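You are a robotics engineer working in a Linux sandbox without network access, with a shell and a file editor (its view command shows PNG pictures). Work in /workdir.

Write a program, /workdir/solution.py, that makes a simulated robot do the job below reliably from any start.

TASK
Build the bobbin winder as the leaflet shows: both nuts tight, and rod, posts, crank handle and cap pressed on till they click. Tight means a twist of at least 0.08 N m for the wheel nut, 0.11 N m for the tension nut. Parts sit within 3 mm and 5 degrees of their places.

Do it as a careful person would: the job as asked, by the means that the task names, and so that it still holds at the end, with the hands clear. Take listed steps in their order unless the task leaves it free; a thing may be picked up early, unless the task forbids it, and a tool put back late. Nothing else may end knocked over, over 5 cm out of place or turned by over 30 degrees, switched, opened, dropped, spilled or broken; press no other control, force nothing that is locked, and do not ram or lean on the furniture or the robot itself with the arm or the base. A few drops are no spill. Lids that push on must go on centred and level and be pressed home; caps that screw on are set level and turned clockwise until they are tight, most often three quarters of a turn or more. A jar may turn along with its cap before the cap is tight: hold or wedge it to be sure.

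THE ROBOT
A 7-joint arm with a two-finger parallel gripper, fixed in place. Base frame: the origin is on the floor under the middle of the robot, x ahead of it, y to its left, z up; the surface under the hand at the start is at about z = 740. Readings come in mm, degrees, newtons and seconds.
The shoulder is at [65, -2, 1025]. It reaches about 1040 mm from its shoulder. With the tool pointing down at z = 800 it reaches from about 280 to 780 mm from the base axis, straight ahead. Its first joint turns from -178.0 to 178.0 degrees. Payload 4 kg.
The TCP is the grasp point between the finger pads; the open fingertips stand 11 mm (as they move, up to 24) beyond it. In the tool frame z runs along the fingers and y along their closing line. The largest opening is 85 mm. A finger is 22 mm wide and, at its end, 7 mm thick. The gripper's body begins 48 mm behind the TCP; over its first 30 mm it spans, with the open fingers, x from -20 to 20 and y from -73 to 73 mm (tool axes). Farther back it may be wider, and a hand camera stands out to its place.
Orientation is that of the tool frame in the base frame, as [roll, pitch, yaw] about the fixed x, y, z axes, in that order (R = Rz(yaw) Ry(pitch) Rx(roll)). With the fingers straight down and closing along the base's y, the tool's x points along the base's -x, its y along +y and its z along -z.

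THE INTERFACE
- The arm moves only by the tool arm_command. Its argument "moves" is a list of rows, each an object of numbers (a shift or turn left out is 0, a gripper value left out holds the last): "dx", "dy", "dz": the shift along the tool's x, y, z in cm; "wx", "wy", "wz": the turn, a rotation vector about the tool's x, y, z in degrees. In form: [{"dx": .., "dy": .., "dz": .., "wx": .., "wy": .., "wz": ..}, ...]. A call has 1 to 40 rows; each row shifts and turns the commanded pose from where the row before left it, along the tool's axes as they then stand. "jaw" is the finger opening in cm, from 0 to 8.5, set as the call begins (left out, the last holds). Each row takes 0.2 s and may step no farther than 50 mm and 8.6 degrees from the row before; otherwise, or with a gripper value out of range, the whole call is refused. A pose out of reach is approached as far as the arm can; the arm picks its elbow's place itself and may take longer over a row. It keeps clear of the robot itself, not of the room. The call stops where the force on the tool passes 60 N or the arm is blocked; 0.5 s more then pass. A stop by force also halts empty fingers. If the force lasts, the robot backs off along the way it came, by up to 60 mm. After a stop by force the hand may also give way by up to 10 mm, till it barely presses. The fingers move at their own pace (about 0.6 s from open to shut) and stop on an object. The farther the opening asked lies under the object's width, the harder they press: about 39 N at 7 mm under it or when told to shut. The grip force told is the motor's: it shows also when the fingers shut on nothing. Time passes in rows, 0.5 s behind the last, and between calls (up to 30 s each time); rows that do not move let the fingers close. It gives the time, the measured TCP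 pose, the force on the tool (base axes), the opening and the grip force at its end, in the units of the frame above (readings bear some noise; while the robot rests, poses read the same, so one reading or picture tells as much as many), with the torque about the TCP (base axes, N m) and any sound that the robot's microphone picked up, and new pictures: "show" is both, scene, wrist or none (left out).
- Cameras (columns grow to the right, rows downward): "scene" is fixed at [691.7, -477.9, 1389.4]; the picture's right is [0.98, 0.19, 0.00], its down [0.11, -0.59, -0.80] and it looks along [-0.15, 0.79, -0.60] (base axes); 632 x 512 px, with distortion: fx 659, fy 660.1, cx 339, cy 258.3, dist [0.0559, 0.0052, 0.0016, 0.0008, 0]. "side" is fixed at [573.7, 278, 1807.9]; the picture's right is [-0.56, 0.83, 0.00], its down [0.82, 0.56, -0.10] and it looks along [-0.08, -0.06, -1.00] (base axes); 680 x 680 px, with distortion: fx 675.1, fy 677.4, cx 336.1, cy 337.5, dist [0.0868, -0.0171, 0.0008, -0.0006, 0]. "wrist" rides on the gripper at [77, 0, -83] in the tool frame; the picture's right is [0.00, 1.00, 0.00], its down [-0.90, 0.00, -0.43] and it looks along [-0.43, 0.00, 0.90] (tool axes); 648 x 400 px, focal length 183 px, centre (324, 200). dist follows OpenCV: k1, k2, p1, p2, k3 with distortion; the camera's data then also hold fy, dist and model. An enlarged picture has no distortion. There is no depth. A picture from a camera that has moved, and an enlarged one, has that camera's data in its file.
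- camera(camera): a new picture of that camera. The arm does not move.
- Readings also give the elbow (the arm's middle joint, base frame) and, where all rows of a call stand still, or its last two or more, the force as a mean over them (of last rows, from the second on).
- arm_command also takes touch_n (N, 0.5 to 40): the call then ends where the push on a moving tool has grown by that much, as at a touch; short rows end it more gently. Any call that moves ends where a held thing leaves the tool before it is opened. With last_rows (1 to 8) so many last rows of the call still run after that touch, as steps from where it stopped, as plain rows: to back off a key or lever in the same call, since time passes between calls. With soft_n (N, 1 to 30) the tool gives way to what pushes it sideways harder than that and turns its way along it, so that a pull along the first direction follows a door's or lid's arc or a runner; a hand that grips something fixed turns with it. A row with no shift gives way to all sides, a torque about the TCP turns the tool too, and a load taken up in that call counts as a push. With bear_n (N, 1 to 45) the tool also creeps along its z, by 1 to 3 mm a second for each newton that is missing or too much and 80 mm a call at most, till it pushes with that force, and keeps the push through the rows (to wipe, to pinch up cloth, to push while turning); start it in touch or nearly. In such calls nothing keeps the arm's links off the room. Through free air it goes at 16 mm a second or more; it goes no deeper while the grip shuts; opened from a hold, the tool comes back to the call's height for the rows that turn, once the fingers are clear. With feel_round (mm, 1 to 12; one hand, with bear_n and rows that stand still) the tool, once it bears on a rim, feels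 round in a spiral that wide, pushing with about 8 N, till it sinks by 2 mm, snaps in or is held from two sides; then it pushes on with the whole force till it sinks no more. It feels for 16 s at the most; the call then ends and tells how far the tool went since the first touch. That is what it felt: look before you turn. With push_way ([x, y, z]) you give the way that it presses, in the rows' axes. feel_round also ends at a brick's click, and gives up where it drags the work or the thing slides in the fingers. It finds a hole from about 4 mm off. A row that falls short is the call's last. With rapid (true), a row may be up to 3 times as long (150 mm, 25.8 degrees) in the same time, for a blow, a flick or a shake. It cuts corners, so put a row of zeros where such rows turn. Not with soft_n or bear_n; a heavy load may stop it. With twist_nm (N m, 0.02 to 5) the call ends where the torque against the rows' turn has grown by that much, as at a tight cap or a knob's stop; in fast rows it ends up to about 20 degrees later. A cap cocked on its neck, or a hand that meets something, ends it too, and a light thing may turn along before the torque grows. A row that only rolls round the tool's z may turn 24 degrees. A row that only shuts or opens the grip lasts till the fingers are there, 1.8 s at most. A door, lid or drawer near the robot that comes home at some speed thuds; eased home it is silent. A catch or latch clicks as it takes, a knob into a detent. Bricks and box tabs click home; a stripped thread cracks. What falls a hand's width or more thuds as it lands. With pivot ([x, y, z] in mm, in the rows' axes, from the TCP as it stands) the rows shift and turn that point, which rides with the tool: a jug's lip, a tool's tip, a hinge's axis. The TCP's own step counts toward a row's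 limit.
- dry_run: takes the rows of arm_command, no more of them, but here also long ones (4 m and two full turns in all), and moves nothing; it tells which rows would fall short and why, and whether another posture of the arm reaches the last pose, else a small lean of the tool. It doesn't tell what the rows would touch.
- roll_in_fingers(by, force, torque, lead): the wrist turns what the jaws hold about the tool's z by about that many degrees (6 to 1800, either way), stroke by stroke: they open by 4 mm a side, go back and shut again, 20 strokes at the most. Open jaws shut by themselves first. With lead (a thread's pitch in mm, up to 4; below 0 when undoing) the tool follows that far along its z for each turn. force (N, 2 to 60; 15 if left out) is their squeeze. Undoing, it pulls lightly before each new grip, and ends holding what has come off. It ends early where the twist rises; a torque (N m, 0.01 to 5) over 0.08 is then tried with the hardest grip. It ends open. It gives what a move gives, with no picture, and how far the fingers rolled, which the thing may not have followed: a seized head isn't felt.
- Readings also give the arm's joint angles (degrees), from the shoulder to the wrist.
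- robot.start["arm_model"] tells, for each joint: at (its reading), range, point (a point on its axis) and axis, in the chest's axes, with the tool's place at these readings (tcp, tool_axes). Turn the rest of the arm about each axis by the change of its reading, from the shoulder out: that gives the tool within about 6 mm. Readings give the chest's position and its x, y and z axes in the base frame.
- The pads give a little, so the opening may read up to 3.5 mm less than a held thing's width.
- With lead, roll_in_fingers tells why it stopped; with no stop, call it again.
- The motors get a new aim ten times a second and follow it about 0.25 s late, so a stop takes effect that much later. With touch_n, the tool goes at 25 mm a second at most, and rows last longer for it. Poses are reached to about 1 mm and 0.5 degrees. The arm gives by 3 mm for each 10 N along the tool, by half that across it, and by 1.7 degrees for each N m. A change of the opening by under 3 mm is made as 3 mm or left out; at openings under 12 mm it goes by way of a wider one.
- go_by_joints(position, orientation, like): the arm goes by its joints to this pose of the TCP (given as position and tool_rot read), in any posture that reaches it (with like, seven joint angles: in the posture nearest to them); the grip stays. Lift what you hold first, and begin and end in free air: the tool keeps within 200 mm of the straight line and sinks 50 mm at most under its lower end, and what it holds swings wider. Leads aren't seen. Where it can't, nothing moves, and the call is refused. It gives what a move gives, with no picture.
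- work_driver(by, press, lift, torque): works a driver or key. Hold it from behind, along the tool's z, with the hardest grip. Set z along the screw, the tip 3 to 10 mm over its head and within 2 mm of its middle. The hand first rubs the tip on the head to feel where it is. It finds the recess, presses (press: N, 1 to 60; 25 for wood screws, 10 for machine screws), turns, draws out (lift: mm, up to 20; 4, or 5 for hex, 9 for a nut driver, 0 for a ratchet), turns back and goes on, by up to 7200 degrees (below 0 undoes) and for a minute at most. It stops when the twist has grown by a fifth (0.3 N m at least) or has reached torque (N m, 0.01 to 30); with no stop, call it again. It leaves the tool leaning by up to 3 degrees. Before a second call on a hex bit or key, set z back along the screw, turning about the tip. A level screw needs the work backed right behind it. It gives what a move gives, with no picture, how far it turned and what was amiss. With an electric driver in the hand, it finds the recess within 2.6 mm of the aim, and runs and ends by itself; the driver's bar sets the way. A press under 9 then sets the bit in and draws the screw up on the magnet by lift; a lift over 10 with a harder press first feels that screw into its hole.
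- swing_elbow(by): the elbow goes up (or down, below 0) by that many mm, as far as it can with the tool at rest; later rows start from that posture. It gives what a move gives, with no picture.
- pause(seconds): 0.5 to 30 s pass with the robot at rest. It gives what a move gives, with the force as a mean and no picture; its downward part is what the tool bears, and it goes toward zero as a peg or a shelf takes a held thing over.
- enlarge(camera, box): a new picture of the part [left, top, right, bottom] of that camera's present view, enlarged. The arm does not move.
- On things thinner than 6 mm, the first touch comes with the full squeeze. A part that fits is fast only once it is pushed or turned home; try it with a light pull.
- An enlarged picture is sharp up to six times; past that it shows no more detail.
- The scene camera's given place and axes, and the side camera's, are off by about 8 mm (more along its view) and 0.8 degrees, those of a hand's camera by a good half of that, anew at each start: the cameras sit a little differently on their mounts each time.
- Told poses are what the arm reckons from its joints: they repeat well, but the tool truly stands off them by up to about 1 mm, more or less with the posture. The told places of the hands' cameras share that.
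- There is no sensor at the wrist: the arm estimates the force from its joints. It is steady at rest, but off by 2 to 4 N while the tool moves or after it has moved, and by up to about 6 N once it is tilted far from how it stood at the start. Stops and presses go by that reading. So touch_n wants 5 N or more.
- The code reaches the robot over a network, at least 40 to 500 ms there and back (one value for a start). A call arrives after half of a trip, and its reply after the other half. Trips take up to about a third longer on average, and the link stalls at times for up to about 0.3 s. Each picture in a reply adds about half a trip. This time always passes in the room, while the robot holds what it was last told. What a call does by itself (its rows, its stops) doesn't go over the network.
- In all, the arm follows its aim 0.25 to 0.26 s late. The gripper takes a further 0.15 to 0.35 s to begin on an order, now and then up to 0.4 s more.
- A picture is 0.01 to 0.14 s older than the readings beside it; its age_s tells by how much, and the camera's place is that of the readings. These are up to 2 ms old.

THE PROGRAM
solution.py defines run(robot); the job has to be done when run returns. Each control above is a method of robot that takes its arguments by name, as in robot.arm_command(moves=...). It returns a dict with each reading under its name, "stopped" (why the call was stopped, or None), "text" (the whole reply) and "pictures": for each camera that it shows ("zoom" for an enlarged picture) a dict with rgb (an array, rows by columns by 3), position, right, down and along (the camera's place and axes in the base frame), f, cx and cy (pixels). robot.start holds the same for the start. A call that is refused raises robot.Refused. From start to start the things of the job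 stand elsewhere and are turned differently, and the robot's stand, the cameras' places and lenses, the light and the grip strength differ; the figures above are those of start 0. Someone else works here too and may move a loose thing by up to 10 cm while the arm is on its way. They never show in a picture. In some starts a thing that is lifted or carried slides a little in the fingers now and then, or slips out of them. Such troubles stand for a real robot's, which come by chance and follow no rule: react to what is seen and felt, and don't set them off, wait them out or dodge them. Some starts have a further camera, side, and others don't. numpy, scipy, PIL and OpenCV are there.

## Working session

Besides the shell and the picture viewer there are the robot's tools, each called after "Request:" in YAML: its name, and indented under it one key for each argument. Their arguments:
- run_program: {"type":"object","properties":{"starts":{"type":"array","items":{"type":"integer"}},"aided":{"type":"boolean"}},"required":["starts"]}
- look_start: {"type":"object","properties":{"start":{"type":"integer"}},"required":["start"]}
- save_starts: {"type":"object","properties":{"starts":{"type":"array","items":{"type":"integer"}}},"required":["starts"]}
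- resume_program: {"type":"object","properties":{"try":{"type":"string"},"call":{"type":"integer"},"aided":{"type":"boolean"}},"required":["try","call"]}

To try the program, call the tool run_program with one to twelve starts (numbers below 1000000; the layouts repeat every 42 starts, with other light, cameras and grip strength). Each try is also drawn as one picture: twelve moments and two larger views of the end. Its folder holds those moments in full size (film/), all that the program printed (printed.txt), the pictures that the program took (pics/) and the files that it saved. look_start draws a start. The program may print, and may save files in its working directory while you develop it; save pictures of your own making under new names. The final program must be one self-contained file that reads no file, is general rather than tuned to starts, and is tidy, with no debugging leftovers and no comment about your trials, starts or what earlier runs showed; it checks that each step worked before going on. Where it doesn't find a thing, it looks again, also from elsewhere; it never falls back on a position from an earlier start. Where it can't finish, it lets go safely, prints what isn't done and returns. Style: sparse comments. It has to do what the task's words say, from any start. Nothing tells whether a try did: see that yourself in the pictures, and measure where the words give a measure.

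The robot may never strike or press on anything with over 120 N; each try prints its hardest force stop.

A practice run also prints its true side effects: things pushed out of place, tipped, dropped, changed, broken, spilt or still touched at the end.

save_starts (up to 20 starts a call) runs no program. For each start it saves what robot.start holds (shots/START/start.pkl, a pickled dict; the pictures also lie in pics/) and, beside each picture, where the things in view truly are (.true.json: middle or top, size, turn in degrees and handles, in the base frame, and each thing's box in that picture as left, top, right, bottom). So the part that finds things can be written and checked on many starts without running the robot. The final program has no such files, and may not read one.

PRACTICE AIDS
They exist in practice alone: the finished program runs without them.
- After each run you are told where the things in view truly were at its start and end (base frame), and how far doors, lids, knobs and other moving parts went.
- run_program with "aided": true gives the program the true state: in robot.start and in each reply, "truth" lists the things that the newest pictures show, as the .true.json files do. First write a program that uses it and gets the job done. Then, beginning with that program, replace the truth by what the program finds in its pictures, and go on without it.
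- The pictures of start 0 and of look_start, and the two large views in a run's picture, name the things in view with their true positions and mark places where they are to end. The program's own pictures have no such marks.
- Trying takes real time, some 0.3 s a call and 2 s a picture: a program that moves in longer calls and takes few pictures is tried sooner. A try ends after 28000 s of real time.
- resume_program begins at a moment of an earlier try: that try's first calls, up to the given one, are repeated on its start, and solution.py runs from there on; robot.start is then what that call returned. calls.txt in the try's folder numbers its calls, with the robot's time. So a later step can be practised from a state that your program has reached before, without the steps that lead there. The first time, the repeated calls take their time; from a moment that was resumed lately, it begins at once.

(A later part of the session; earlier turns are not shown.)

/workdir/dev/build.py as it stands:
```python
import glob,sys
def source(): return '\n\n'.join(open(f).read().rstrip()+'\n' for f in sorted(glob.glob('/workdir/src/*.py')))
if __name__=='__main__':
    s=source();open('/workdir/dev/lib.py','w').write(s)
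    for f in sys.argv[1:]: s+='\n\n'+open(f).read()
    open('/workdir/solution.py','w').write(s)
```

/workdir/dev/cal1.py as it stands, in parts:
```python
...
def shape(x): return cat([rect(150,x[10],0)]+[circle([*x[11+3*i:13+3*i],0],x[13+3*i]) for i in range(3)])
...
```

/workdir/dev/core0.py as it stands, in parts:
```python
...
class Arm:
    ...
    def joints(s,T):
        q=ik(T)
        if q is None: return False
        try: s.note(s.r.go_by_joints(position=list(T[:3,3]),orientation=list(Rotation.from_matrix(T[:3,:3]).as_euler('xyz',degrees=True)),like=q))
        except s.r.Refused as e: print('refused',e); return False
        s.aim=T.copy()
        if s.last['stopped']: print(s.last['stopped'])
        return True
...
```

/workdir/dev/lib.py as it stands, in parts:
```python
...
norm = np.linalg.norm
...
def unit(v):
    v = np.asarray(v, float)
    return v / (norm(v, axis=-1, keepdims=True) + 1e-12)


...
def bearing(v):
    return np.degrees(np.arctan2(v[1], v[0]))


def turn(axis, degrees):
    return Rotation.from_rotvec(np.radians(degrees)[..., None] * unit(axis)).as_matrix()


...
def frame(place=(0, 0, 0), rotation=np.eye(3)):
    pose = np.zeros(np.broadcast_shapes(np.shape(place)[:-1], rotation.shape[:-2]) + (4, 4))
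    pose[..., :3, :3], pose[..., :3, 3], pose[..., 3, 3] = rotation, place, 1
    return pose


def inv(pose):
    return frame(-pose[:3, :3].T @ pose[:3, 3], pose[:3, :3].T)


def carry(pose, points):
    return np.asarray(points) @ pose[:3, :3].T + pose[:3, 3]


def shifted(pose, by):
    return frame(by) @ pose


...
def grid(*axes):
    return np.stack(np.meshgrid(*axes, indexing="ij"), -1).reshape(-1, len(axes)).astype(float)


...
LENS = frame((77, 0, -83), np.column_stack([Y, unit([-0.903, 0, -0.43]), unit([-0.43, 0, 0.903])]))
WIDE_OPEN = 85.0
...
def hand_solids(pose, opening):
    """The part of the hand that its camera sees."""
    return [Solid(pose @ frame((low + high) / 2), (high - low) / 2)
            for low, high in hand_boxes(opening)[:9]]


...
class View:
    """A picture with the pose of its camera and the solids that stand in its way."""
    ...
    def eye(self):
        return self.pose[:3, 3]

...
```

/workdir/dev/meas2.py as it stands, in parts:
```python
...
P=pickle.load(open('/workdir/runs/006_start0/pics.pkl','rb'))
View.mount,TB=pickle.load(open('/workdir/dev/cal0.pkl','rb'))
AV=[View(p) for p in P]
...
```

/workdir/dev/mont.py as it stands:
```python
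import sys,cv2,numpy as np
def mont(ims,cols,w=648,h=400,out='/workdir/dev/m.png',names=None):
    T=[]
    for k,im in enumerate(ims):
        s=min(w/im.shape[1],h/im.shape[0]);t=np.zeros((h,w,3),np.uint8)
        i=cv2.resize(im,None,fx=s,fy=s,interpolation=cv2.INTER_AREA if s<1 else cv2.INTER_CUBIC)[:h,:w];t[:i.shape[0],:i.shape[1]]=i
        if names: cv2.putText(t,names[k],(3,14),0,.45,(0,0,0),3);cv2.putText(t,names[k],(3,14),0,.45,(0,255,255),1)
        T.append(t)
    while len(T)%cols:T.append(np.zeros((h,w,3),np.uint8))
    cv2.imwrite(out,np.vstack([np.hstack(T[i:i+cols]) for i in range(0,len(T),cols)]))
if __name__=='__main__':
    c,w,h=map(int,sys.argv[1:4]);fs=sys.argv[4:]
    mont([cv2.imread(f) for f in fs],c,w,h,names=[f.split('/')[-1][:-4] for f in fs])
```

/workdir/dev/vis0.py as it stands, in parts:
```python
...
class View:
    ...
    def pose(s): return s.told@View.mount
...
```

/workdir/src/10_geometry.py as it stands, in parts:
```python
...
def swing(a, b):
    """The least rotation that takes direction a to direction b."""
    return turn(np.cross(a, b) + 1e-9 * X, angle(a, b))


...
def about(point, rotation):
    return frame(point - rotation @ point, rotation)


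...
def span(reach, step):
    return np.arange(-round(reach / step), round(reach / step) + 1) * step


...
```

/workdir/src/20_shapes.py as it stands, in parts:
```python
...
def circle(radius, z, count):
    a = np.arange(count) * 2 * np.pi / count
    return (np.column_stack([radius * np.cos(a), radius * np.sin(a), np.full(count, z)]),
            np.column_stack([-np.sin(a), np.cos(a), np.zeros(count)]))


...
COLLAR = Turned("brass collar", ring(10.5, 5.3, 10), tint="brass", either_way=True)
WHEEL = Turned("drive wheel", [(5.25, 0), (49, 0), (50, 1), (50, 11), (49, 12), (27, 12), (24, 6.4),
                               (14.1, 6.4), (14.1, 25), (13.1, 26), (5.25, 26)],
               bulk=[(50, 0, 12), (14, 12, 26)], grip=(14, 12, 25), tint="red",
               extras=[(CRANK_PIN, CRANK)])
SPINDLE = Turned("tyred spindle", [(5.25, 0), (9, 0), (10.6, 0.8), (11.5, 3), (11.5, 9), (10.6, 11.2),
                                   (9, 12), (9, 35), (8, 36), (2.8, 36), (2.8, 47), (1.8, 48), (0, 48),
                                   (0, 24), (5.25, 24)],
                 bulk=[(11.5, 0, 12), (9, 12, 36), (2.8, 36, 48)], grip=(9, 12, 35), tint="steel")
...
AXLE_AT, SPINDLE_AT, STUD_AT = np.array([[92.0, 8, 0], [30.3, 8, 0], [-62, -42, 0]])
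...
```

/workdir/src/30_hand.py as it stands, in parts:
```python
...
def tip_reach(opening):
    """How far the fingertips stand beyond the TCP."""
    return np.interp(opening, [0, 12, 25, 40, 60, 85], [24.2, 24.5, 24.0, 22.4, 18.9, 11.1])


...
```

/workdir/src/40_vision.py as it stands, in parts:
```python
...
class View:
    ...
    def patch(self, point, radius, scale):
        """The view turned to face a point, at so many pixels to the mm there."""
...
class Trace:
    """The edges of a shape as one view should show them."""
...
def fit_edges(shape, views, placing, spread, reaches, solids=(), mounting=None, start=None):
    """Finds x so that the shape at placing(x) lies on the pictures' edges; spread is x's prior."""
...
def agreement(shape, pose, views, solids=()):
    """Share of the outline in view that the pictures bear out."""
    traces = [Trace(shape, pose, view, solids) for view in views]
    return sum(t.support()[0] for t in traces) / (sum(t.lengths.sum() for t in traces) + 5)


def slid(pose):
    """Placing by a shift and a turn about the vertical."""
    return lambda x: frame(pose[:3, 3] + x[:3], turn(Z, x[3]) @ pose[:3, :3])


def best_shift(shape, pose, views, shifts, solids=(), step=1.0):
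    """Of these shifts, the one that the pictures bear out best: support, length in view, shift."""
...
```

View /workdir/dev/leaf.png

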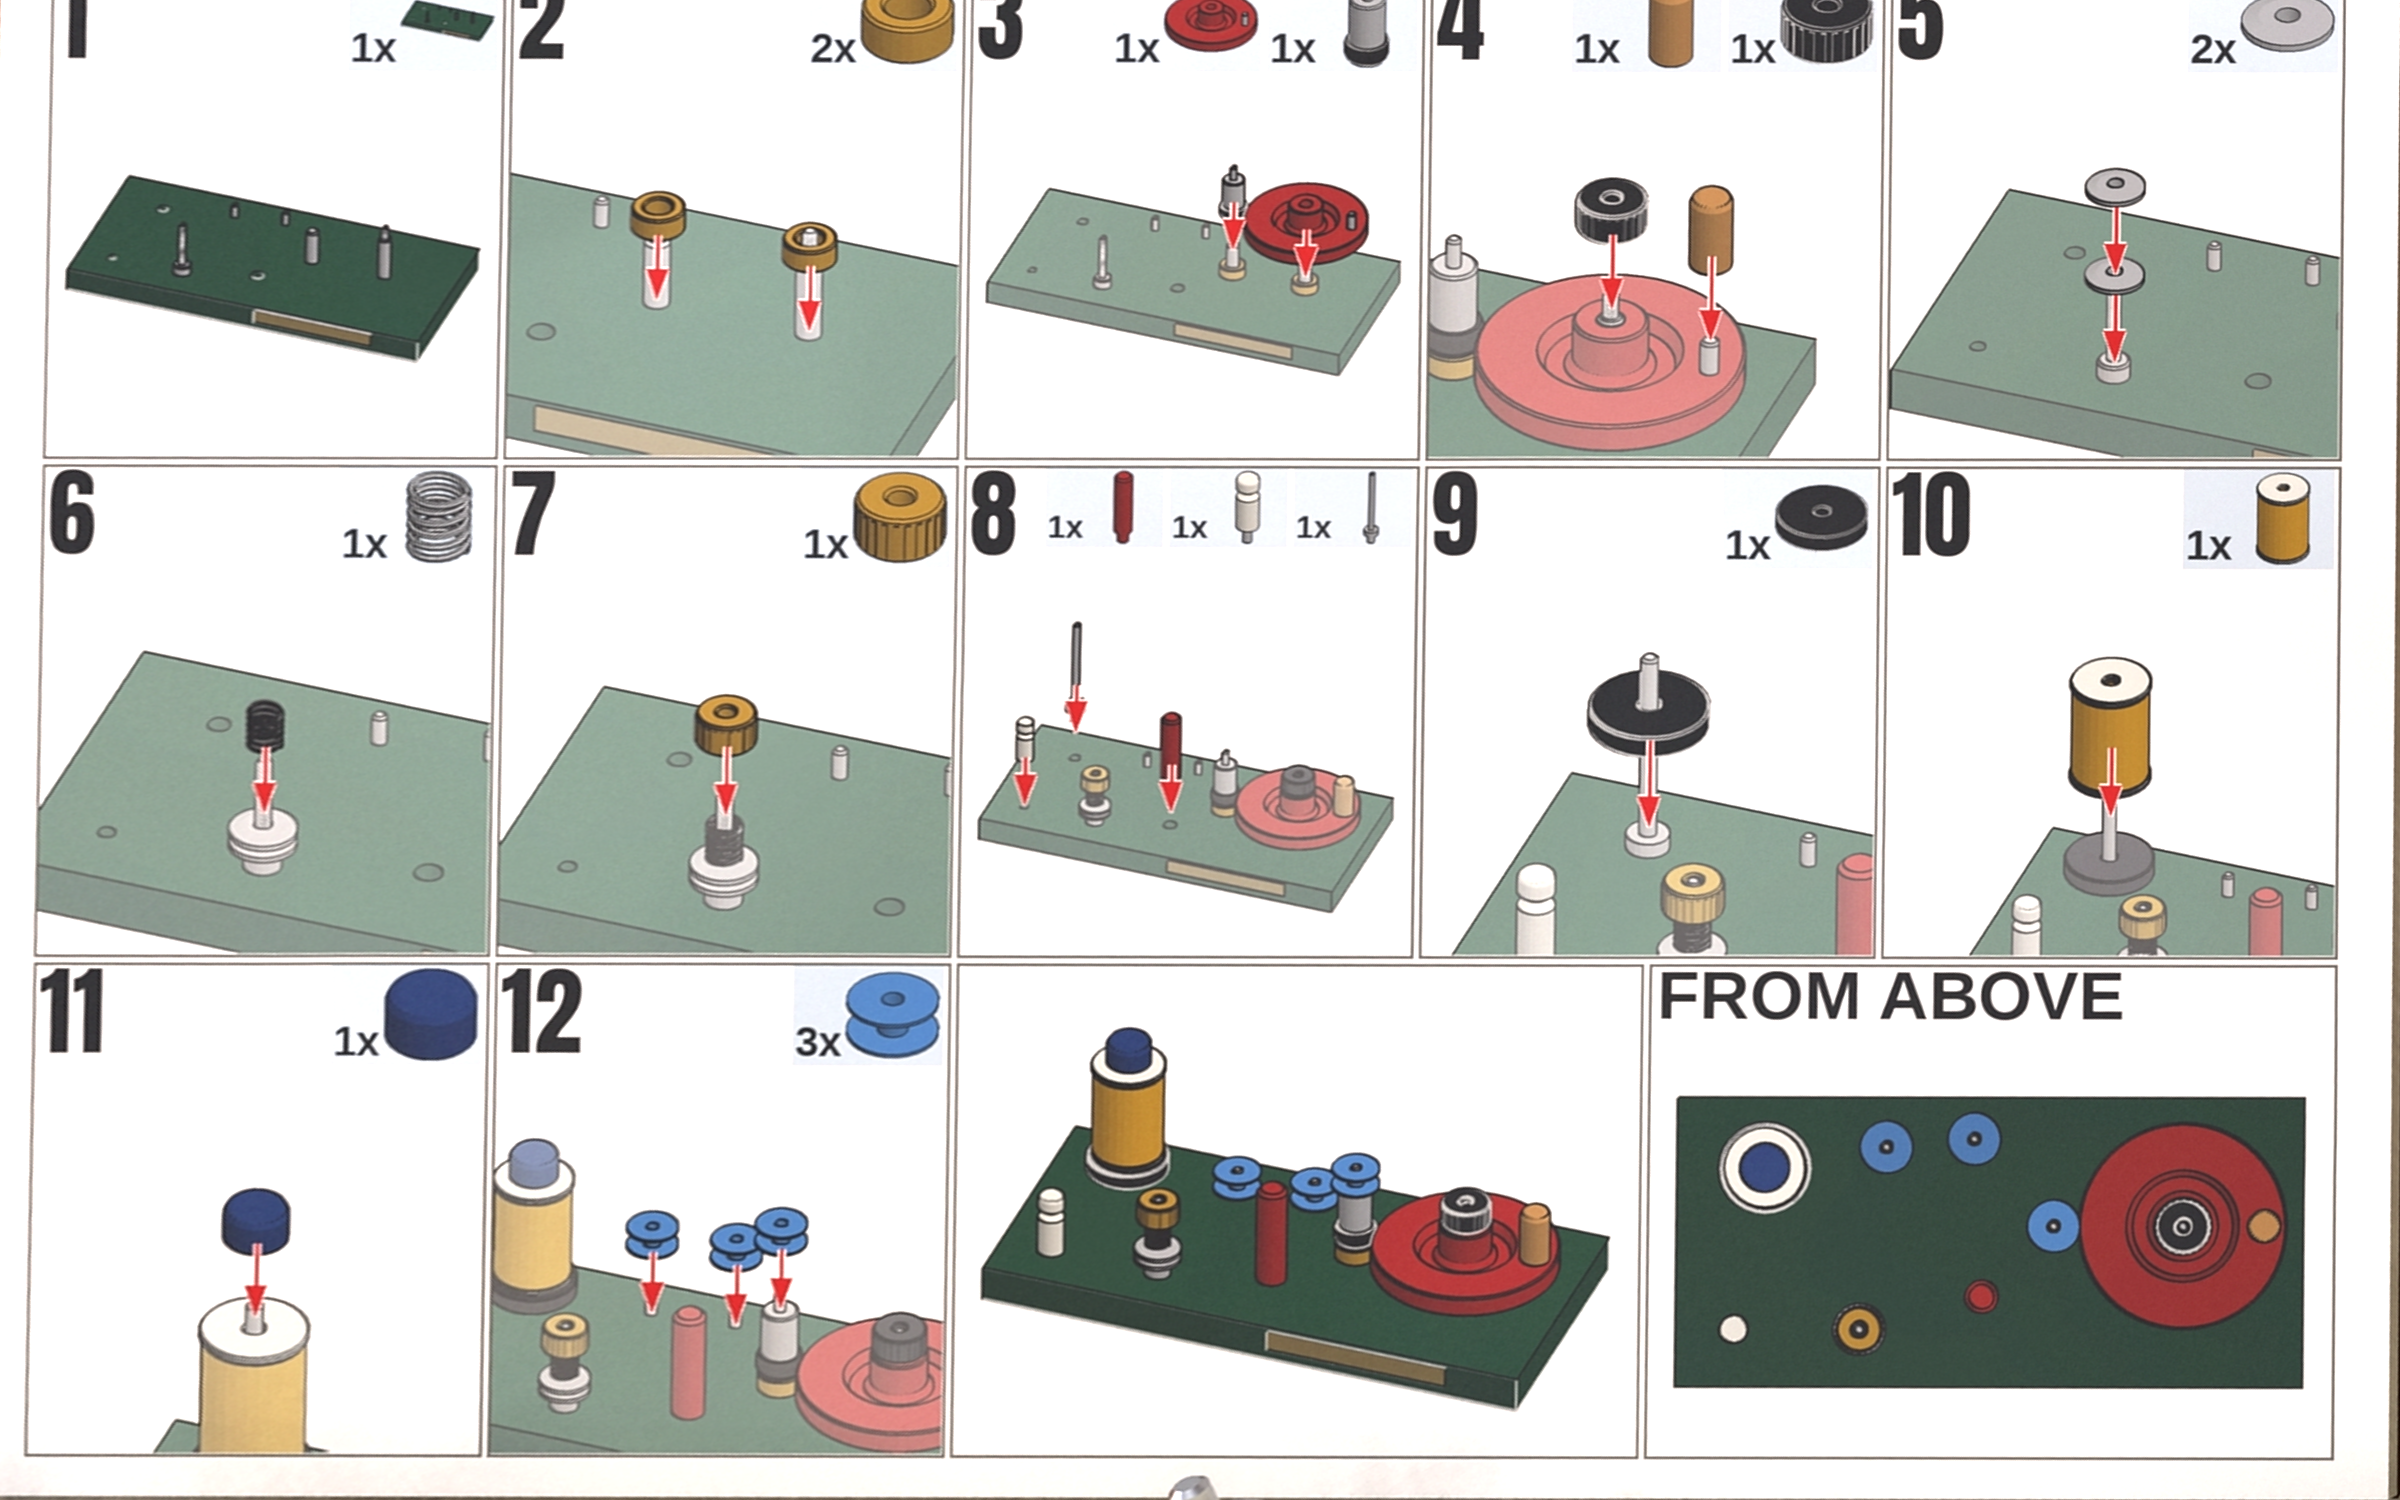

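View /workdir/start0/pics/000_scene.png

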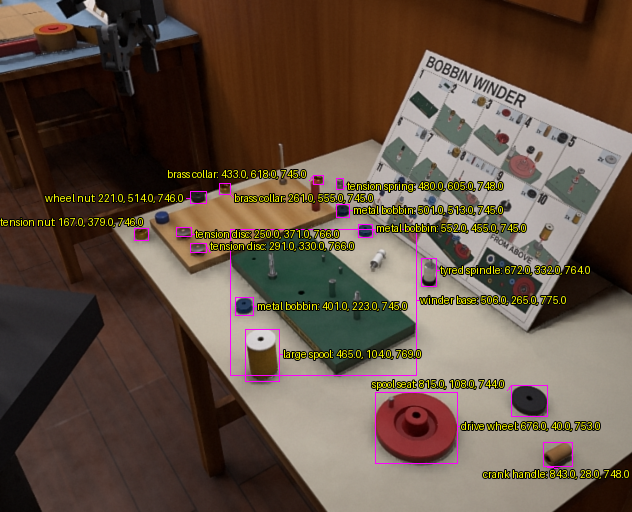

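```bash
cd /workdir && python3 -c "
import pickle,numpy as np
np.set_printoptions(precision=1,suppress=True,linewidth=200)
for i in range(20):
    s=pickle.load(open(f'shots/{i}/start.pkl','rb'))
    print(i,s['position'],s['tool_rot'],s['joint angles'],s['chest position'],list(s['pictures']))
print(s.keys());print(s['arm_model']);print(s['chest axes']);print(s['text'])
"
```

```text
0 [203.4, 409.6, 1021.4] [179.9, 0.0, -179.8] [70.4, 18.5, -0.1, 88.8, 0.0, 72.7, 109.6] [-0.1, 0.2, 1024.9] ['scene', 'wrist', 'side']
1 [391.8, -347.0, 1024.6] [180.0, 0.0, -180.0] [-34.9, 24.7, 18.0, 79.6, -7.6, 76.8, -127.0] [0.0, 0.1, 1024.9] ['scene', 'wrist', 'side']
2 [274.1, 365.9, 1066.1] [-180.0, 0.0, -180.0] [59.0, 15.8, -0.6, 84.2, 0.1, 80.1, 120.4] [0.1, 0.0, 1024.6] ['scene', 'wrist', 'side']
3 [447.4, 130.6, 1009.3] [179.9, 0.1, 180.0] [-17.1, 23.0, -50.3, 93.7, 18.5, 71.9, 143.3] [0.0, -0.0, 1024.9] ['scene', 'wrist', 'side']
4 [440.5, 192.2, 1075.1] [180.0, 0.0, -180.0] [-3.8, 21.4, -45.0, 81.2, 15.0, 83.6, 139.1] [0.1, 0.0, 1024.7] ['scene', 'wrist', 'side']
5 [111.8, 445.7, 1028.7] [179.9, 0.1, -179.9] [82.3, 20.1, -1.5, 84.9, 0.6, 74.8, 96.3] [-0.1, 0.1, 1024.8] ['scene', 'wrist', 'side']
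6 [309.8, -340.0, 1066.7] [-180.0, 0.0, -179.9] [-53.6, 15.5, 0.5, 84.4, -0.1, 80.2, -125.9] [0.0, 0.1, 1024.8] ['scene', 'wrist', 'side']
7 [453.6, 75.8, 1062.8] [180.0, 0.0, -180.0] [-33.2, 24.2, -65.2, 87.4, 22.0, 82.5, 147.1] [-0.2, 0.2, 1024.6] ['scene', 'wrist', 'side']
8 [240.0, 389.8, 1054.9] [179.9, 0.0, 180.0] [64.9, 16.7, -0.1, 84.9, 0.0, 78.3, 114.9] [-0.1, -0.1, 1024.7] ['scene', 'wrist', 'side']
9 [432.8, 146.3, 1007.8] [179.9, 0.1, 180.0] [-15.1, 21.9, -50.5, 95.4, 17.7, 71.0, 140.8] [0.0, 0.0, 1024.7] ['scene', 'wrist', 'side']
10 [520.1, 262.4, 983.9] [-180.0, 0.1, -179.9] [14.3, 35.6, -28.0, 72.5, 16.5, 75.7, 138.2] [0.1, 0.1, 1024.7] ['scene', 'wrist', 'side']
11 [147.5, 346.2, 1091.9] [-180.0, 0.0, -180.0] [75.5, 6.2, -0.1, 91.4, 0.0, 82.4, 104.4] [0.0, 0.1, 1024.9] ['scene', 'wrist', 'side']
12 [415.8, -196.8, 1078.2] [180.0, 0.0, -179.9] [-1.7, 14.2, 36.1, 86.4, -8.4, 82.0, -141.8] [-0.0, 0.1, 1024.8] ['scene', 'wrist', 'side']
13 [354.3, 293.1, 1022.7] [180.0, 0.1, 180.0] [42.4, 16.1, -3.2, 91.9, 1.0, 71.9, 134.2] [0.2, 0.0, 1024.9] ['scene', 'wrist', 'side']
14 [399.9, 160.6, 1020.6] [-179.9, 0.0, -179.9] [-11.0, 16.3, -46.4, 97.8, 12.4, 71.3, 141.7] [-0.1, 0.1, 1024.9] ['scene', 'wrist', 'side']
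15 [501.5, 41.0, 1074.2] [-180.0, 0.0, -179.9] [-31.6, 29.4, -61.9, 77.9, 25.7, 87.5, 151.9] [-0.1, 0.1, 1024.8] ['scene', 'wrist', 'side']
16 [448.0, 106.6, 1081.9] [179.9, 0.1, 179.9] [141.6, -38.2, 85.1, 87.3, 38.2, 95.0, 126.1] [-0.1, -0.1, 1024.9] ['scene', 'wrist', 'side']
17 [434.2, -121.3, 1080.9] [-180.0, 0.0, 180.0] [12.7, 12.4, 39.2, 88.4, -7.9, 82.0, -153.0] [-0.1, -0.2, 1025.0] ['scene', 'wrist', 'side']
18 [444.8, -116.6, 1074.1] [-180.0, -0.1, -179.9] [-2.6, 12.7, 18.5, 87.3, -4.0, 80.8, -158.6] [-0.1, -0.0, 1024.7] ['scene', 'wrist', 'side']
19 [474.7, 135.8, 1065.0] [180.0, 0.0, -180.0] [-19.7, 28.5, -61.7, 80.6, 24.9, 85.4, 139.1] [-0.1, -0.0, 1024.9] ['scene', 'wrist', 'side']
dict_keys(['stopped', 'text', 't', 'position', 'tool_rot', 'ft_force', 'moment', 'grip_width', 'gripper_force', 'joint angles', 'elbow', 'chest position', 'chest axes', 'pictures', 'arm_model'])
{'at': [-19.69, 28.51, -61.66, 80.6, 24.95, 85.38, 139.14], 'range': [[-175.0, 175.0], [-126.0, 126.0], [-175.0, 175.0], [2.0, 145.0], [-175.0, 175.0], [-117.0, 117.0], [-175.0, 175.0]], 'point': [[60.0, 0.0, -128.4], [58.2, -5.1, 0.0], [150.6, -44.9, 184.9], [241.5, -74.2, 372.4], [394.9, 66.3, 358.4], [474.6, 135.6, 349.9], [474.6, 135.7, 182.5]], 'axis': [[0.0, 0.0, 1.0], [0.3369, 0.9415, 0.0], [-0.4495, 0.1608, -0.8787], [-0.5683, 0.7075, 0.4202], [-0.7534, -0.6527, 0.0801], [-0.6548, 0.7558, -0.0003], [-0.0005, -0.0001, 1.0]], 'slides': [False, False, False, False, False, False, False], 'tcp': [474.7, 135.8, 40.4], 'tool_axes': [[-1.0, -0.0008, -0.0005], [-0.0008, 1.0, 0.0001], [0.0005, 0.0001, -1.0]]}
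[[1.0, 0.0, 0.0], [0.0, 1.0, 0.0], [0.0, 0.0, 1.0]]
t: 0.0
position: [474.7, 135.8, 1065.0]
tool_rot: [180.0, 0.0, -180.0]
ft_force: [0.0, 0.0, 0.0]
moment: [0.0, 0.0, 0.0]
grip_width: 85.3
gripper_force: 0.0
joint angles: [-19.7, 28.5, -61.7, 80.6, 24.9, 85.4, 139.1]
elbow: [242.1, -73.8, 1397.0]
chest position: [-0.1, -0.0, 1024.9]
chest axes: [[1.0, 0.0, 0.0], [0.0, 1.0, 0.0], [0.0, 0.0, 1.0]]
```

```bash
cd /workdir && cat > src/50_arm.py <<'EOF'
# ---------------------------------------------------------------- the arm

SHOULDER = np.array([60.0, 0, 1024.9])
UPPER_ARM, FOREARM, HAND_LENGTH = 420.8, 314.3, 309.5


def pointing_down(yaw):
    """Tool axes with the fingers down and the camera's side toward this bearing."""
    return turn(Z, yaw) @ np.diag([1.0, -1, -1])


def posture(poses):
    """Joint angles with the elbow up; NaN out of reach."""
    wrist = poses[..., :3, 3] - HAND_LENGTH * poses[..., :3, 2] - SHOULDER
    cosine = ((wrist ** 2).sum(-1) - UPPER_ARM ** 2 - FOREARM ** 2) / (2 * UPPER_ARM * FOREARM)
    elbow = np.arccos(np.where(np.abs(cosine) < 1, cosine, np.nan))
    slew = np.arctan2(wrist[..., 1], wrist[..., 0])
    lift = (np.arctan2(norm(wrist[..., :2], axis=-1), wrist[..., 2])
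            - np.arctan2(FOREARM * np.sin(elbow), UPPER_ARM + FOREARM * np.cos(elbow)))
    forearm = turn(Z, np.degrees(slew)) @ turn(Y, np.degrees(np.nan_to_num(lift + elbow)))
    m = np.swapaxes(forearm, -1, -2) @ poses[..., :3, :3] * [-1, -1, 1]
    return np.degrees(np.stack([slew, lift, 0 * slew, elbow, -np.arctan2(m[..., 1, 2], m[..., 0, 2]),
                                np.arccos(np.clip(m[..., 2, 2], -1, 1)),
                                -np.arctan2(m[..., 2, 1], -m[..., 2, 0])], -1))


def tool_pose(joints):
    q = joints.T
    upper = turn(Z, q[0]) @ turn(Y, q[1])
    fore = upper @ turn(Z, -q[2]) @ turn(Y, q[3])
    hand = fore @ turn(Z, -q[4]) @ turn(Y, q[5]) @ turn(Z, 180 - q[6])
    return frame(SHOULDER + (UPPER_ARM * upper + FOREARM * fore + HAND_LENGTH * hand)[..., 2], hand)


def strain(poses):
    """Near 0 for easy poses, 1 and more near the joints' limits, infinite past them."""
    q = posture(poses)
    slack = np.stack([(q[..., 3] - 16) / 25, (138 - q[..., 3]) / 10, (105 - np.abs(q[..., 4])) / 50,
                      (q[..., 5] - 16) / 20, (111 - q[..., 5]) / 10,
                      (152 - np.abs(q[..., 6])) / 40], -1)
    return np.where((slack > 0).all(-1), (np.clip(1 - slack, 0, 1) ** 2).sum(-1), np.inf)


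def between(a, b, step=30.0, step_turn=8.0):
    """Poses along the straight way from a, which is left out, to b."""
    way = b[:3, 3] - a[:3, 3]
    spin = Rotation.from_matrix(a[:3, :3].T @ b[:3, :3]).as_rotvec()
    count = max(1, int(np.ceil(max(norm(way) / step, np.degrees(norm(spin)) / step_turn))))
    shares = np.arange(1, count + 1)[:, None] / count
    return frame(a[:3, 3] + shares * way, a[:3, :3] @ Rotation.from_rotvec(shares * spin).as_matrix())


def sweep(a, b, step=42.0, step_turn=8.0):
    """Poses from a, which is left out, to b with all joints turning evenly."""
    start, end = posture(a), posture(b)
    if np.isnan(start + end).any():
        return between(a, b, step, step_turn)
    shares = np.linspace(0, 1, 41)
    poses = tool_pose(start + shares[:, None] * (end - start))
    turns = Rotation.from_matrix(poses[:, :3, :3])
    lengths = np.maximum(norm(np.diff(poses[:, :3, 3], axis=0), axis=1) / step,
                         np.degrees((turns[:-1].inv() * turns[1:]).magnitude()) / step_turn)
    gone = np.append(0, np.cumsum(lengths + 1e-9))
    shares = np.interp(np.linspace(0, gone[-1], int(gone[-1]) + 2)[1:], gone, shares)
    return tool_pose(start + shares[:, None] * (end - start))


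class Arm:
    """The robot's controls, with the commanded pose (aim) kept beside the measured one."""

    def __init__(self, robot):
        self.robot, self.mount, self.clicks = robot, np.eye(4), 0
        self.note(robot.start)
        self.aim = self.pose
        picture = robot.start["pictures"]["wrist"]
        self.focal, self.centre = picture["f"], np.array([picture["cx"], picture["cy"]], float)
        self.size = np.array(picture["rgb"].shape[1::-1])

    def note(self, reply):
        rotation = Rotation.from_euler("xyz", reply["tool_rot"], degrees=True)
        self.pose = frame(reply["position"], rotation.as_matrix())
        self.joints, self.opening = np.array(reply["joint angles"]), reply["grip_width"]
        self.force, self.squeeze = np.array(reply["ft_force"]), reply["gripper_force"]
        self.stopped, self.text = reply["stopped"], reply["text"]
        return reply

    def follow(self, poses, **options):
        """Goes through these poses, a row each; tells whether it got to the last."""
        for first in range(0, len(poses), 40):
            way = np.array([self.aim, *poses[first:first + 40]])
            rows = []
            for a, b in zip(way, way[1:]):
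                step = inv(a) @ b
                spin = Rotation.from_matrix(step[:3, :3]).as_rotvec(degrees=True)
                rows.append(dict(zip(("dx", "dy", "dz", "wx", "wy", "wz"),
                                     map(float, (*step[:3, 3] / 10, *spin)))))
            self.note(self.robot.arm_command(moves=rows, **options))
            self.aim = way[-1]
            if self.stopped:
                fine = np.vstack([between(a, b, 0.1, 0.1) for a, b in zip(way, way[1:])])
                self.aim = fine[norm((fine - self.pose) * [20, 20, 20, 1], axis=(1, 2)).argmin()]
                return False
        return True

    def line(self, pose, step=30.0, **options):
        return self.follow(between(self.aim, pose, step), **options)

    def shift(self, by, step=30.0, **options):
        return self.line(shifted(self.aim, by), step, **options)

    def jaw(self, opening):
        self.note(self.robot.arm_command(moves=[{}], jaw=float(np.clip(opening, 0, WIDE_OPEN)) / 10))

    def go_by_joints(self, pose):
        like = posture(pose)
        euler = Rotation.from_matrix(pose[:3, :3]).as_euler("xyz", degrees=True)
        try:
            self.note(self.robot.go_by_joints(
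                position=pose[:3, 3].tolist(), orientation=euler.tolist(),
                like=(self.joints if np.isnan(like).any() else like).tolist()))
        except self.robot.Refused:
            return False
        self.aim = self.pose if self.stopped else pose
        return not self.stopped

    def picture(self, middle=None, zoom=1.0):
        if zoom <= 1:
            shot = self.robot.camera(camera="wrist")["pictures"]["wrist"]
        else:
            half = self.size / (2 * min(zoom, 6))
            middle = np.clip(middle, half, self.size - half)
            box = [round(v) for v in (*(middle - half), *(middle + half))]
            shot = self.robot.enlarge(camera="wrist", box=box)["pictures"]["zoom"]
        told = camera_pose(shot)
        self.pose = told @ inv(LENS)
        return View(shot["rgb"], told @ self.mount, shot["f"], (shot["cx"] - 0.5, shot["cy"] - 0.5),
                    hand_solids(self.pose, self.opening))

    def look(self, point, radius):
        """An enlarged picture of a ball round this point."""
        ball = point + radius * unit(grid([-1, 0, 1], [-1, 0, 1], [-1, 0, 1]))
        local = carry(inv(self.pose @ LENS @ self.mount), ball)
        pixels = self.centre + self.focal * local[:, :2] / np.maximum(local[:, 2:], 1)
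        low, high = pixels.min(0), pixels.max(0)
        return self.picture((low + high) / 2, (self.size / (high - low)).min())


def camera_pose(shot):
    u, _, vt = np.linalg.svd(np.column_stack([shot["right"], shot["down"], shot["along"]]))
    return frame(shot["position"], u @ vt)
EOF
python3 dev/build.py && cd dev && python3 -c "
from lib import *
import pickle
np.set_printoptions(precision=4,suppress=True,linewidth=200)
P=pickle.load(open('../runs/006_start0/pics.pkl','rb'))
L=np.mean([inv(p['tool'])@camera_pose(p) for p in P],0);print(L,LENS,np.std([inv(p['tool'])@camera_pose(p) for p in P],0),P[0]['right'],P[0]['position'])
for p in P[::20]: print(p['q'],posture(p['tool']),np.abs(tool_pose(posture(p['tool']))-p['tool']).max())
print(pickle.load(open('cal0.pkl','rb')))
import json;print(json.load(open('../shots/0/pics/000_side.true.json')))
"
```

```text
[[  0.0002  -0.9027  -0.4303  76.9856]
 [  1.       0.0002   0.0001  -0.4047]
 [  0.      -0.4303   0.9027 -82.55  ]
 [  0.       0.       0.       1.    ]] [[  0.      -0.9029  -0.4299  77.    ]
 [  1.       0.       0.       0.    ]
 [  0.      -0.4299   0.9029 -83.    ]
 [  0.       0.       0.       1.    ]] [[0.0013 0.0003 0.0005 0.1642]
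 [0.     0.0013 0.0008 0.2147]
 [0.0007 0.0005 0.0003 0.1905]
 [0.     0.     0.     0.    ]] [ 0.7088 -0.7054  0.0002] [ 560.2  320.  1012.3]
[31.4, 33.9, 1.3, 81.6, -0.8, 64.5, 15.2] [30.6991 33.9208  0.     81.4934 -0.0276 64.489  14.4127] 7.115659172995947e-10
[29.7, 35.9, -1.6, 84.0, 1.2, 60.1, 103.5] [ 30.8246  35.8166   0.      84.0939   0.1118  60.0647 104.3197] 7.242988431244157e-10
[30.3, 34.4, -0.5, 82.5, 0.3, 63.0, -130.8] [  30.7169   34.3895    0.       82.5211   -0.0119   62.9484 -130.7116] 7.154312697821297e-10
[58.5, 35.4, 0.8, 79.4, -0.4, 65.0, -12.6] [ 58.2095  35.4528   0.      79.3772   0.1572  64.9977 -13.0759] 7.239577826112509e-10
[59.5, 20.2, 0.0, 135.9, 47.7, 6.6, -61.5] [ 59.8578  20.2493   0.     135.9446  48.7878   6.6983 -62.8732] 5.300648808770347e-10
[26.1, 24.6, -1.8, 136.2, -88.5, 5.0, 105.1] [ 27.7619  24.5577   0.     136.1874 -88.6225   5.6316 104.9699] 6.313030098681338e-10
[31.1, 42.1, 0.2, 88.7, -10.1, 30.3, 21.8] [31.0586 42.1815  0.     88.6754 -9.8356 30.2046 21.4763] 7.988774086697958e-10
(array([[ 1.    ,  0.0022, -0.0043,  0.5857],
       [-0.0021,  1.    ,  0.005 ,  1.8502],
       [ 0.0043, -0.005 ,  1.    , 10.9472],
       [ 0.    ,  0.    ,  0.    ,  1.    ]]), array([[  0.7167,   0.6973,   0.    , 505.0652],
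       [ -0.6973,   0.7167,   0.    , 265.3105],
       [  0.    ,   0.    ,   1.    , 762.2783],
       [  0.    ,   0.    ,   0.    ,   1.    ]]))
{'time_s': 0.0, 'things': [{'name': 'winder base', 'centre': [506.0, 265.0, 775.0], 'size': [300.0, 140.0, 70.0], 'yaw': -44.0, 'tilt': 0, 'foot_top_z': [740.0, 810.0], 'box': [246, 300, 455, 427]}, {'name': 'brass collar', 'centre': [433.0, 618.0, 745.0], 'size': [21.0, 21.0, 10.0], 'yaw': -44.0, 'tilt': 0, 'foot_top_z': [740.0, 750.0], 'box': [559, 447, 574, 462]}, {'name': 'brass collar', 'centre': [261.0, 555.0, 745.0], 'size': [21.0, 21.0, 10.0], 'yaw': -46.0, 'tilt': 0, 'foot_top_z': [740.0, 750.0], 'box': [583, 332, 599, 346]}, {'name': 'drive wheel', 'centre': [676.0, 40.0, 753.0], 'size': [100.0, 100.0, 26.0], 'yaw': 147.0, 'tilt': 0, 'foot_top_z': [740.0, 766.0], 'box': [135, 341, 201, 405]}, {'name': 'tyred spindle', 'centre': [672.0, 332.0, 764.0], 'size': [23.0, 23.0, 48.0], 'yaw': -86.0, 'tilt': 0, 'foot_top_z': [740.0, 788.0], 'box': [318, 470, 332, 486]}, {'name': 'tension disc', 'centre': [250.0, 371.0, 766.0], 'size': [25.0, 25.0, 5.0], 'yaw': -45.0, 'tilt': 0, 'foot_top_z': [764.0, 769.0], 'box': [490, 257, 507, 274]}, {'name': 'tension disc', 'centre': [291.0, 330.0, 766.0], 'size': [25.0, 25.0, 5.0], 'yaw': -45.0, 'tilt': 0, 'foot_top_z': [764.0, 769.0], 'box': [454, 264, 470, 280]}, {'name': 'tension spring', 'centre': [480.0, 605.0, 748.0], 'size': [14.0, 14.0, 16.0], 'yaw': 87.0, 'tilt': 0, 'foot_top_z': [740.0, 756.0], 'box': [537, 470, 549, 480]}, {'name': 'spool seat', 'centre': [815.0, 108.0, 744.0], 'size': [44.0, 44.0, 9.0], 'yaw': 121.0, 'tilt': 0, 'foot_top_z': [740.0, 749.0], 'box': [136, 459, 167, 488]}, {'name': 'large spool', 'centre': [465.0, 104.0, 769.0], 'size': [40.0, 40.0, 58.0], 'yaw':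 38.0, 'tilt': 0, 'foot_top_z': [740.0, 798.0], 'box': [264, 266, 294, 298]}, {'name': 'metal bobbin', 'centre': [552.0, 455.0, 745.0], 'size': [25.0, 25.0, 11.0], 'yaw': -151.0, 'tilt': 0, 'foot_top_z': [740.0, 751.0], 'box': [426, 449, 443, 466]}, {'name': 'metal bobbin', 'centre': [401.0, 223.0, 745.0], 'size': [25.0, 25.0, 11.0], 'yaw': 117.0, 'tilt': 0, 'foot_top_z': [740.0, 751.0], 'box': [357, 285, 373, 302]}, {'name': 'metal bobbin', 'centre': [501.0, 513.0, 745.0], 'size': [25.0, 25.0, 11.0], 'yaw': -55.0, 'tilt': 0, 'foot_top_z': [740.0, 751.0], 'box': [476, 443, 494, 461]}, {'name': 'wheel nut', 'centre': [221.0, 514.0, 746.0], 'size': [26.0, 26.0, 13.0], 'yaw': 57.0, 'tilt': 0, 'foot_top_z': [740.0, 753.0], 'box': [573, 294, 593, 312]}, {'name': 'crank handle', 'centre': [843.0, 28.0, 748.0], 'size': [16.0, 16.0, 32.0], 'yaw': 40.0, 'tilt': 90, 'foot_top_z': [740.0, 756.0], 'box': [90, 449, 103, 471]}, {'name': 'tension nut', 'centre': [167.0, 379.0, 746.0], 'size': [22.0, 22.0, 13.0], 'yaw': -67.0, 'tilt': 0, 'foot_top_z': [740.0, 753.0], 'box': [521, 220, 537, 236]}]}
```

```bash
cd /workdir && sed -i 's/^LENS = .*/LENS = frame((77, -0.4, -82.55), turn(Y, -25.487) @ turn(Z, 90))/' src/30_hand.py && cat > dev/x0.py <<'EOF'
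import pickle
np.set_printoptions(precision=2,suppress=True,linewidth=200)
class Lab:
    def __init__(s,robot):
        s.a=a=Arm(robot);a.mount,s.base=pickle.load(open('/workdir/dev/cal0.pkl','rb'));s.n=0;s.r=robot
    def dbg(s,views,shape,pose,r=None,tag=''):
        for v in views:
            c=carry(pose,Z*getattr(shape,'height',0)/2);R=r or shape.reach*1.5;p=v.patch(c,R,200/R);im=p.rgb[:,:,::-1].copy()
            for u in Trace(shape,pose,p,step=R/15).pixels: cv2.circle(im,tuple(int(round(x*16)) for x in u),12,(0,255,0),-1,cv2.LINE_AA,4)
            cv2.imwrite(f'd{s.n:03d}{tag}.png',im);s.n+=1
    def transit(s,T,z=900):
        a=s.a;A=shifted(a.aim,Z*max(0,z-a.aim[2,3]));B=shifted(T,Z*max(0,z-T[2,3]))
        if abs(a.joints[2])>20: a.line(A);a.go_by_joints(A);print('reset elbow')
        ok=a.follow([*between(a.aim,A),*sweep(A,B),*between(B,T)])
        if not ok: print('STOP',a.stopped)
    def inspect(s,shape,pose,yaw,over=45,dy=70,tilt=0):
        a=s.a;top=carry(pose,Z*shape.height/2)+Z*max(shape.radius*(abs(pose[2,2])<.5),abs(pose[2,2])*shape.height/2);c=carry(pose,Z*shape.height/2);V=[]
        L=turn(np.cross(c,Z),tilt)
        for k,y in enumerate((yaw+dy,yaw)):
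            T=frame(top+L@Z*over,L@pointing_down(y))
            s.transit(T) if k==0 else a.line(T)
            V.append(a.look(c,shape.reach+10))
        P=[v.patch(c,shape.reach+10,4) for v in V]
        sup,l,d=best_shift(shape,pose,P,grid(span(5,.4),span(5,.4),[0]));pose=shifted(pose,d)
        x=fit_edges(shape,P,slid(pose),[2,2,1,3],[4,3,2,2]);pose=slid(pose)(x)
        print(shape.name,'at',pose[:3,3],'agree %.2f'%agreement(shape,pose,P));s.dbg(V[1:],shape,pose,tag='see');return pose
    def pick(s,shape,pose,yaw,low,width,extra=12,squeeze=8,tilt=0):
        a=s.a;L=turn(np.cross(pose[:3,3],Z),tilt);T=frame(carry(pose,Z*low)+L@Z*tip_reach(width),L@pointing_down(yaw))
        return s.grasp(shape,pose,T,width,extra,squeeze)
    def grasp(s,shape,pose,T,width,extra=12,squeeze=8):
        a=s.a
        a.line(T@frame(-Z*25),jaw=(width+extra)/10);ok=a.line(T,5,touch_n=10);a.jaw(width-squeeze)
        s.held=inv(a.pose)@pose;print(' grasp',ok,a.opening,a.squeeze,a.force,(inv(T)@a.pose)[:3,3])
        a.shift(Z*50,15);print(' lifted',a.opening,a.squeeze,a.force,a.stopped);s.shape=shape;s.inhand()
    def inhand(s):
        a=s.a;shape=s.shape;c=carry(s.held,Z*shape.height/2)
        v=a.look(carry(a.pose,c),shape.reach+6);T=a.pose;H=s.held.copy();H[1,3]-=c[1];c[1]=0
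        P=[v.patch(carry(T,c),shape.reach+6,6)]
        pl=lambda x:T@frame(x[:3])@about(c,turn(Y,x[3]))@H
        x=fit_edges(shape,P,pl,[1,.5,.05,1],[6,4,3,2]);s.held=inv(T)@pl(x)
        print(' in hand',x,s.held[:3,3],'agree %.2f'%agreement(shape,pl(x),P));s.dbg([v],shape,pl(x),tag='held')
    def place(s,goal,rise,yaw,touch=10,below=1.):
        a=s.a;R=pointing_down(yaw);R=swing((R@s.held[:3,2]),Z)@R;T=frame(goal-R@s.held[:3,3],R)
        s.transit(shifted(T,Z*(rise+6)),930);f0=a.force
        v=a.look(goal+Z*rise,28);cv2.imwrite(f'd{s.n:03d}hover.png',v.patch(goal+Z*rise,28,7).rgb[:,:,::-1]);s.n+=1
        ok=a.line(shifted(T,-Z*below),4,touch_n=touch)
        print(' place',ok,'off',a.pose[:3,3]-T[:3,3],'f',a.force-f0,a.opening,a.stopped,s.sound());s.T=T;return ok
    def sound(s): return [l for l in s.a.text.split('\n') if l.split(':')[0] not in('t','position','tool_rot','ft_force','moment','grip_width','gripper_force','joint angles','elbow','chest position','chest axes')]
    def release(s,extra=10):
        a=s.a;a.jaw(a.opening+extra);a.shift(-a.aim[:3,2]*45,15);s.snap(s.T@s.held)
    def snap(s,pose):
        c=carry(pose,Z*s.shape.height/2);s.dbg([s.a.look(c,s.shape.reach+12)],s.shape,pose,tag='done')
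EOF
cat > dev/x1.py <<'EOF'
def run(robot):
    s=Lab(robot);a=s.a
    for xy,at,rise in (((261,555),AXLE_AT,48.5),((433,618),SPINDLE_AT,29.6)):
        a.jaw(70)
        p=s.inspect(COLLAR,frame((*xy,740.4)),45 if rise>40 else 135,dy=-70)
        s.pick(COLLAR,p,45 if rise>40 else 135,2,21)
        s.place(carry(s.base,at),rise,45);s.release()
    a.jaw(70)
    p=s.inspect(WHEEL,frame((675.9,40.9,740.4),turn(Z,147.4)),147.4-90,dy=-70)
    y=bearing(p[:3,0])-90
    s.pick(WHEEL,p,y,13.5,28)
    s.place(carry(s.base,AXLE_AT+10*Z),38.5,bearing(s.base[:3,0])-90+30);s.release()
    a.jaw(70)
    p=s.inspect(SPINDLE,frame((672,332,740.4)),-45,dy=-60)
    s.pick(SPINDLE,p,-45,16,18)
    s.place(carry(s.base,SPINDLE_AT+10*Z),19.6,-44);s.release()
EOF
python3 dev/build.py dev/x0.py dev/x1.py
```

```text
(no output)
```

Request:
run_program:
  starts: [0]
  aided: true

```text
start 0: the program ran to its end; ended at 106 s after 68 calls; force stops 0; side effects: none; picture: runs/009_start0/film.png
truly, at the start (base frame, mm): winder base middle [506.0, 265.0, 775.0], turned -44.0 degrees; brass collar middle [433.0, 618.0, 745.0], turned -44.0 degrees; brass collar middle [261.0, 555.0, 745.0], turned -46.0 degrees; drive wheel middle [676.0, 40.0, 753.0], turned 147.0 degrees; tyred spindle middle [672.0, 332.0, 764.0], turned -86.0 degrees; tension disc middle [250.0, 371.0, 766.0], turned -45.0 degrees; tension disc middle [291.0, 330.0, 766.0], turned -45.0 degrees; tension spring middle [480.0, 605.0, 748.0], turned 87.0 degrees; spool seat middle [815.0, 108.0, 744.0], turned 121.0 degrees; large spool middle [465.0, 104.0, 769.0], turned 38.0 degrees; metal bobbin middle [552.0, 455.0, 745.0], turned -151.0 degrees; metal bobbin middle [401.0, 223.0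, 745.0], turned 117.0 degrees; metal bobbin middle [501.0, 513.0, 745.0], turned -55.0 degrees; wheel nut middle [221.0, 514.0, 746.0], turned 57.0 degrees; crank handle middle [843.0, 28.0, 748.0], turned 40.0 degrees; tension nut middle [167.0, 379.0, 746.0], turned -67.0 degrees
truly, at the end (base frame, mm): winder base middle [506.0, 265.0, 775.0], turned -44.0 degrees; brass collar middle [433.0, 618.0, 745.0], turned -44.0 degrees; brass collar middle [577.0, 206.0, 767.0], turned -46.0 degrees; drive wheel middle [676.0, 40.0, 753.0], turned 147.0 degrees; tyred spindle middle [672.0, 332.0, 764.0], turned -86.0 degrees; tension disc middle [250.0, 371.0, 766.0], turned -45.0 degrees; tension disc middle [291.0, 330.0, 766.0], turned -45.0 degrees; tension spring middle [480.0, 605.0, 748.0], turned 87.0 degrees; spool seat middle [815.0, 108.0, 744.0], turned 121.0 degrees; large spool middle [465.0, 104.0, 769.0], turned 38.0 degrees; metal bobbin middle [552.0, 455.0, 745.0], turned -151.0 degrees; metal bobbin middle [401.0, 223.0, 745.0], turned 117.0 degrees; metal bobbin middle [501.0, 513.0, 745.0], turned -55.0 degrees; wheel nut middle [221.0, 514.0, 746.0], turned 57.0 degrees; crank handle middle [843.0, 28.0, 748.0], turned 40.0 degrees; tension nut middle [167.0, 379.0, 746.0], turned -67.0 degrees
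brass collar at [259.95 555.36 740.42] agree 0.64
 grasp True 20.8 38.2 [ 1.2  1.9 -0.5] [ 0.06 -0.14 -0.42]
 lifted 20.8 37.8 [ 0.5  0.7 -1.2] None
 in hand [ 0.26 -0.03 -0.01 -0.53] [ 0.11 -0.04 26.57] agree 0.61
reset elbow
 place True off [0.2  0.29 0.16] f [-1.3 -0.2  2.3] 20.8 None ["joints allow a turn about the tool's z of: [240.0, -190.0]"]
brass collar at [431.93 618.54 741.04] agree 0.59
 grasp True 12.8 0.1 [0.5 1.3 0. ] [  -9.27   -6.2  -104.3 ]
 lifted 12.8 0.1 [ 0.8  0.2 -0.9] None
 in hand [-0.08  0.21 -0.    0.1 ] [  9.     0.17 130.52] agree -0.03
 place True off [-92.58 361.12  -4.8 ] f [ 0.9 -0.4  1.4] 12.8 None ["joints allow a turn about the tool's z of: [250.0, -100.0]"]
drive wheel at [671.1  36.1 740.4] agree 0.00
 grasp True 20.0 0.1 [ 0.3  0.9 -0.6] [ 354.83 -503.14 -121.32]
 lifted 20.0 0.0 [ 0.5  2.7 -0.9] None
 in hand [0.04 0.05 0.   0.12] [ 30.95  -0.13 149.33] agree -0.02
 place True off [-149.3   368.78  -27.92] f [-1.  -0.3  0.6] 20.0 None ["joints allow a turn about the tool's z of: [330.0, -30.0]"]
tyred spindle at [674.98 331.8  739.58] agree 0.41
 grasp True 10.0 0.0 [ 0.   0.2 -0.3] [-346.04  -26.46 -101.15]
 lifted 10.0 0.1 [ 1.2  1.8 -0.8] None
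 in hand [0. 0. 0. 0.] [119.23   0.13 138.27] agree 0.00
reset elbow
 place True off [ 0.39  0.1  -1.51] f [-0.7  0.7  0.5] 10.0 None ["joints allow a turn about the tool's z of: [140.0, -300.0]"]
```

```bash
cd /workdir && ls runs/009_start0 && sed -n 1,24p runs/009_start0/calls.txt | cut -c1-250
```

```text
calls.txt
d000see.png
d001held.png
d002hover.png
d003done.png
d004see.png
d005held.png
d006hover.png
d007done.png
d008see.png
d009held.png
d010hover.png
d011done.png
d012see.png
d013held.png
d014hover.png
d015done.png
film
film.png
pics
printed.txt
solution.py
1 1.2 s arm_command
2 8.0 s arm_command
3 8.0 s enlarge
4 10.4 s arm_command
5 10.5 s enlarge
6 11.8 s arm_command
7 13.4 s arm_command
8 15.2 s arm_command
9 16.5 s arm_command
10 16.6 s enlarge
11 18.0 s arm_command
12 20.0 s go_by_joints
13 23.8 s arm_command
14 23.9 s enlarge
15 27.3 s arm_command
16 28.4 s arm_command
17 29.6 s arm_command
18 29.7 s enlarge
19 30.9 s arm_command
20 35.5 s arm_command
21 35.5 s enlarge
22 38.0 s arm_command
23 38.0 s enlarge
24 39.4 s arm_command
```

```bash
cd /workdir && cat > dev/trace.py <<'EOF'
_f=Arm.follow
def _follow(s,poses,**k):
    ok=_f(s,poses,**k);d=inv(s.aim)@s.pose
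    print('   f',len(poses),s.aim[:3,3],'err',d[:3,3],'%.1f'%np.degrees(Rotation.from_matrix(d[:3,:3]).magnitude()),s.joints,[l for l in s.text.split('\n') if l.split(':')[0] not in('t','position','tool_rot','ft_force','moment','grip_width','gripper_force','joint angles','elbow','chest position','chest axes') and 'allow' not in l])
    return ok
Arm.follow=_follow
EOF
cat > dev/x1.py <<'EOF'
def run(robot):
    s=Lab(robot);a=s.a
    for xy,at,rise in (((261,555),AXLE_AT,48.5),((433,618),SPINDLE_AT,29.6)):
        a.jaw(70)
        p=s.inspect(COLLAR,frame((*xy,740.4)),45 if rise>40 else 135,dy=-70)
        s.pick(COLLAR,p,45 if rise>40 else 135,2,21)
        if rise<40: break
        s.place(carry(s.base,at),rise,45);s.release()
EOF
python3 dev/build.py dev/x0.py dev/trace.py dev/x1.py; python3 dev/mont.py 4 400 400 runs/009_start0/d00[0-3]*.png
```

```text
(no output)
```

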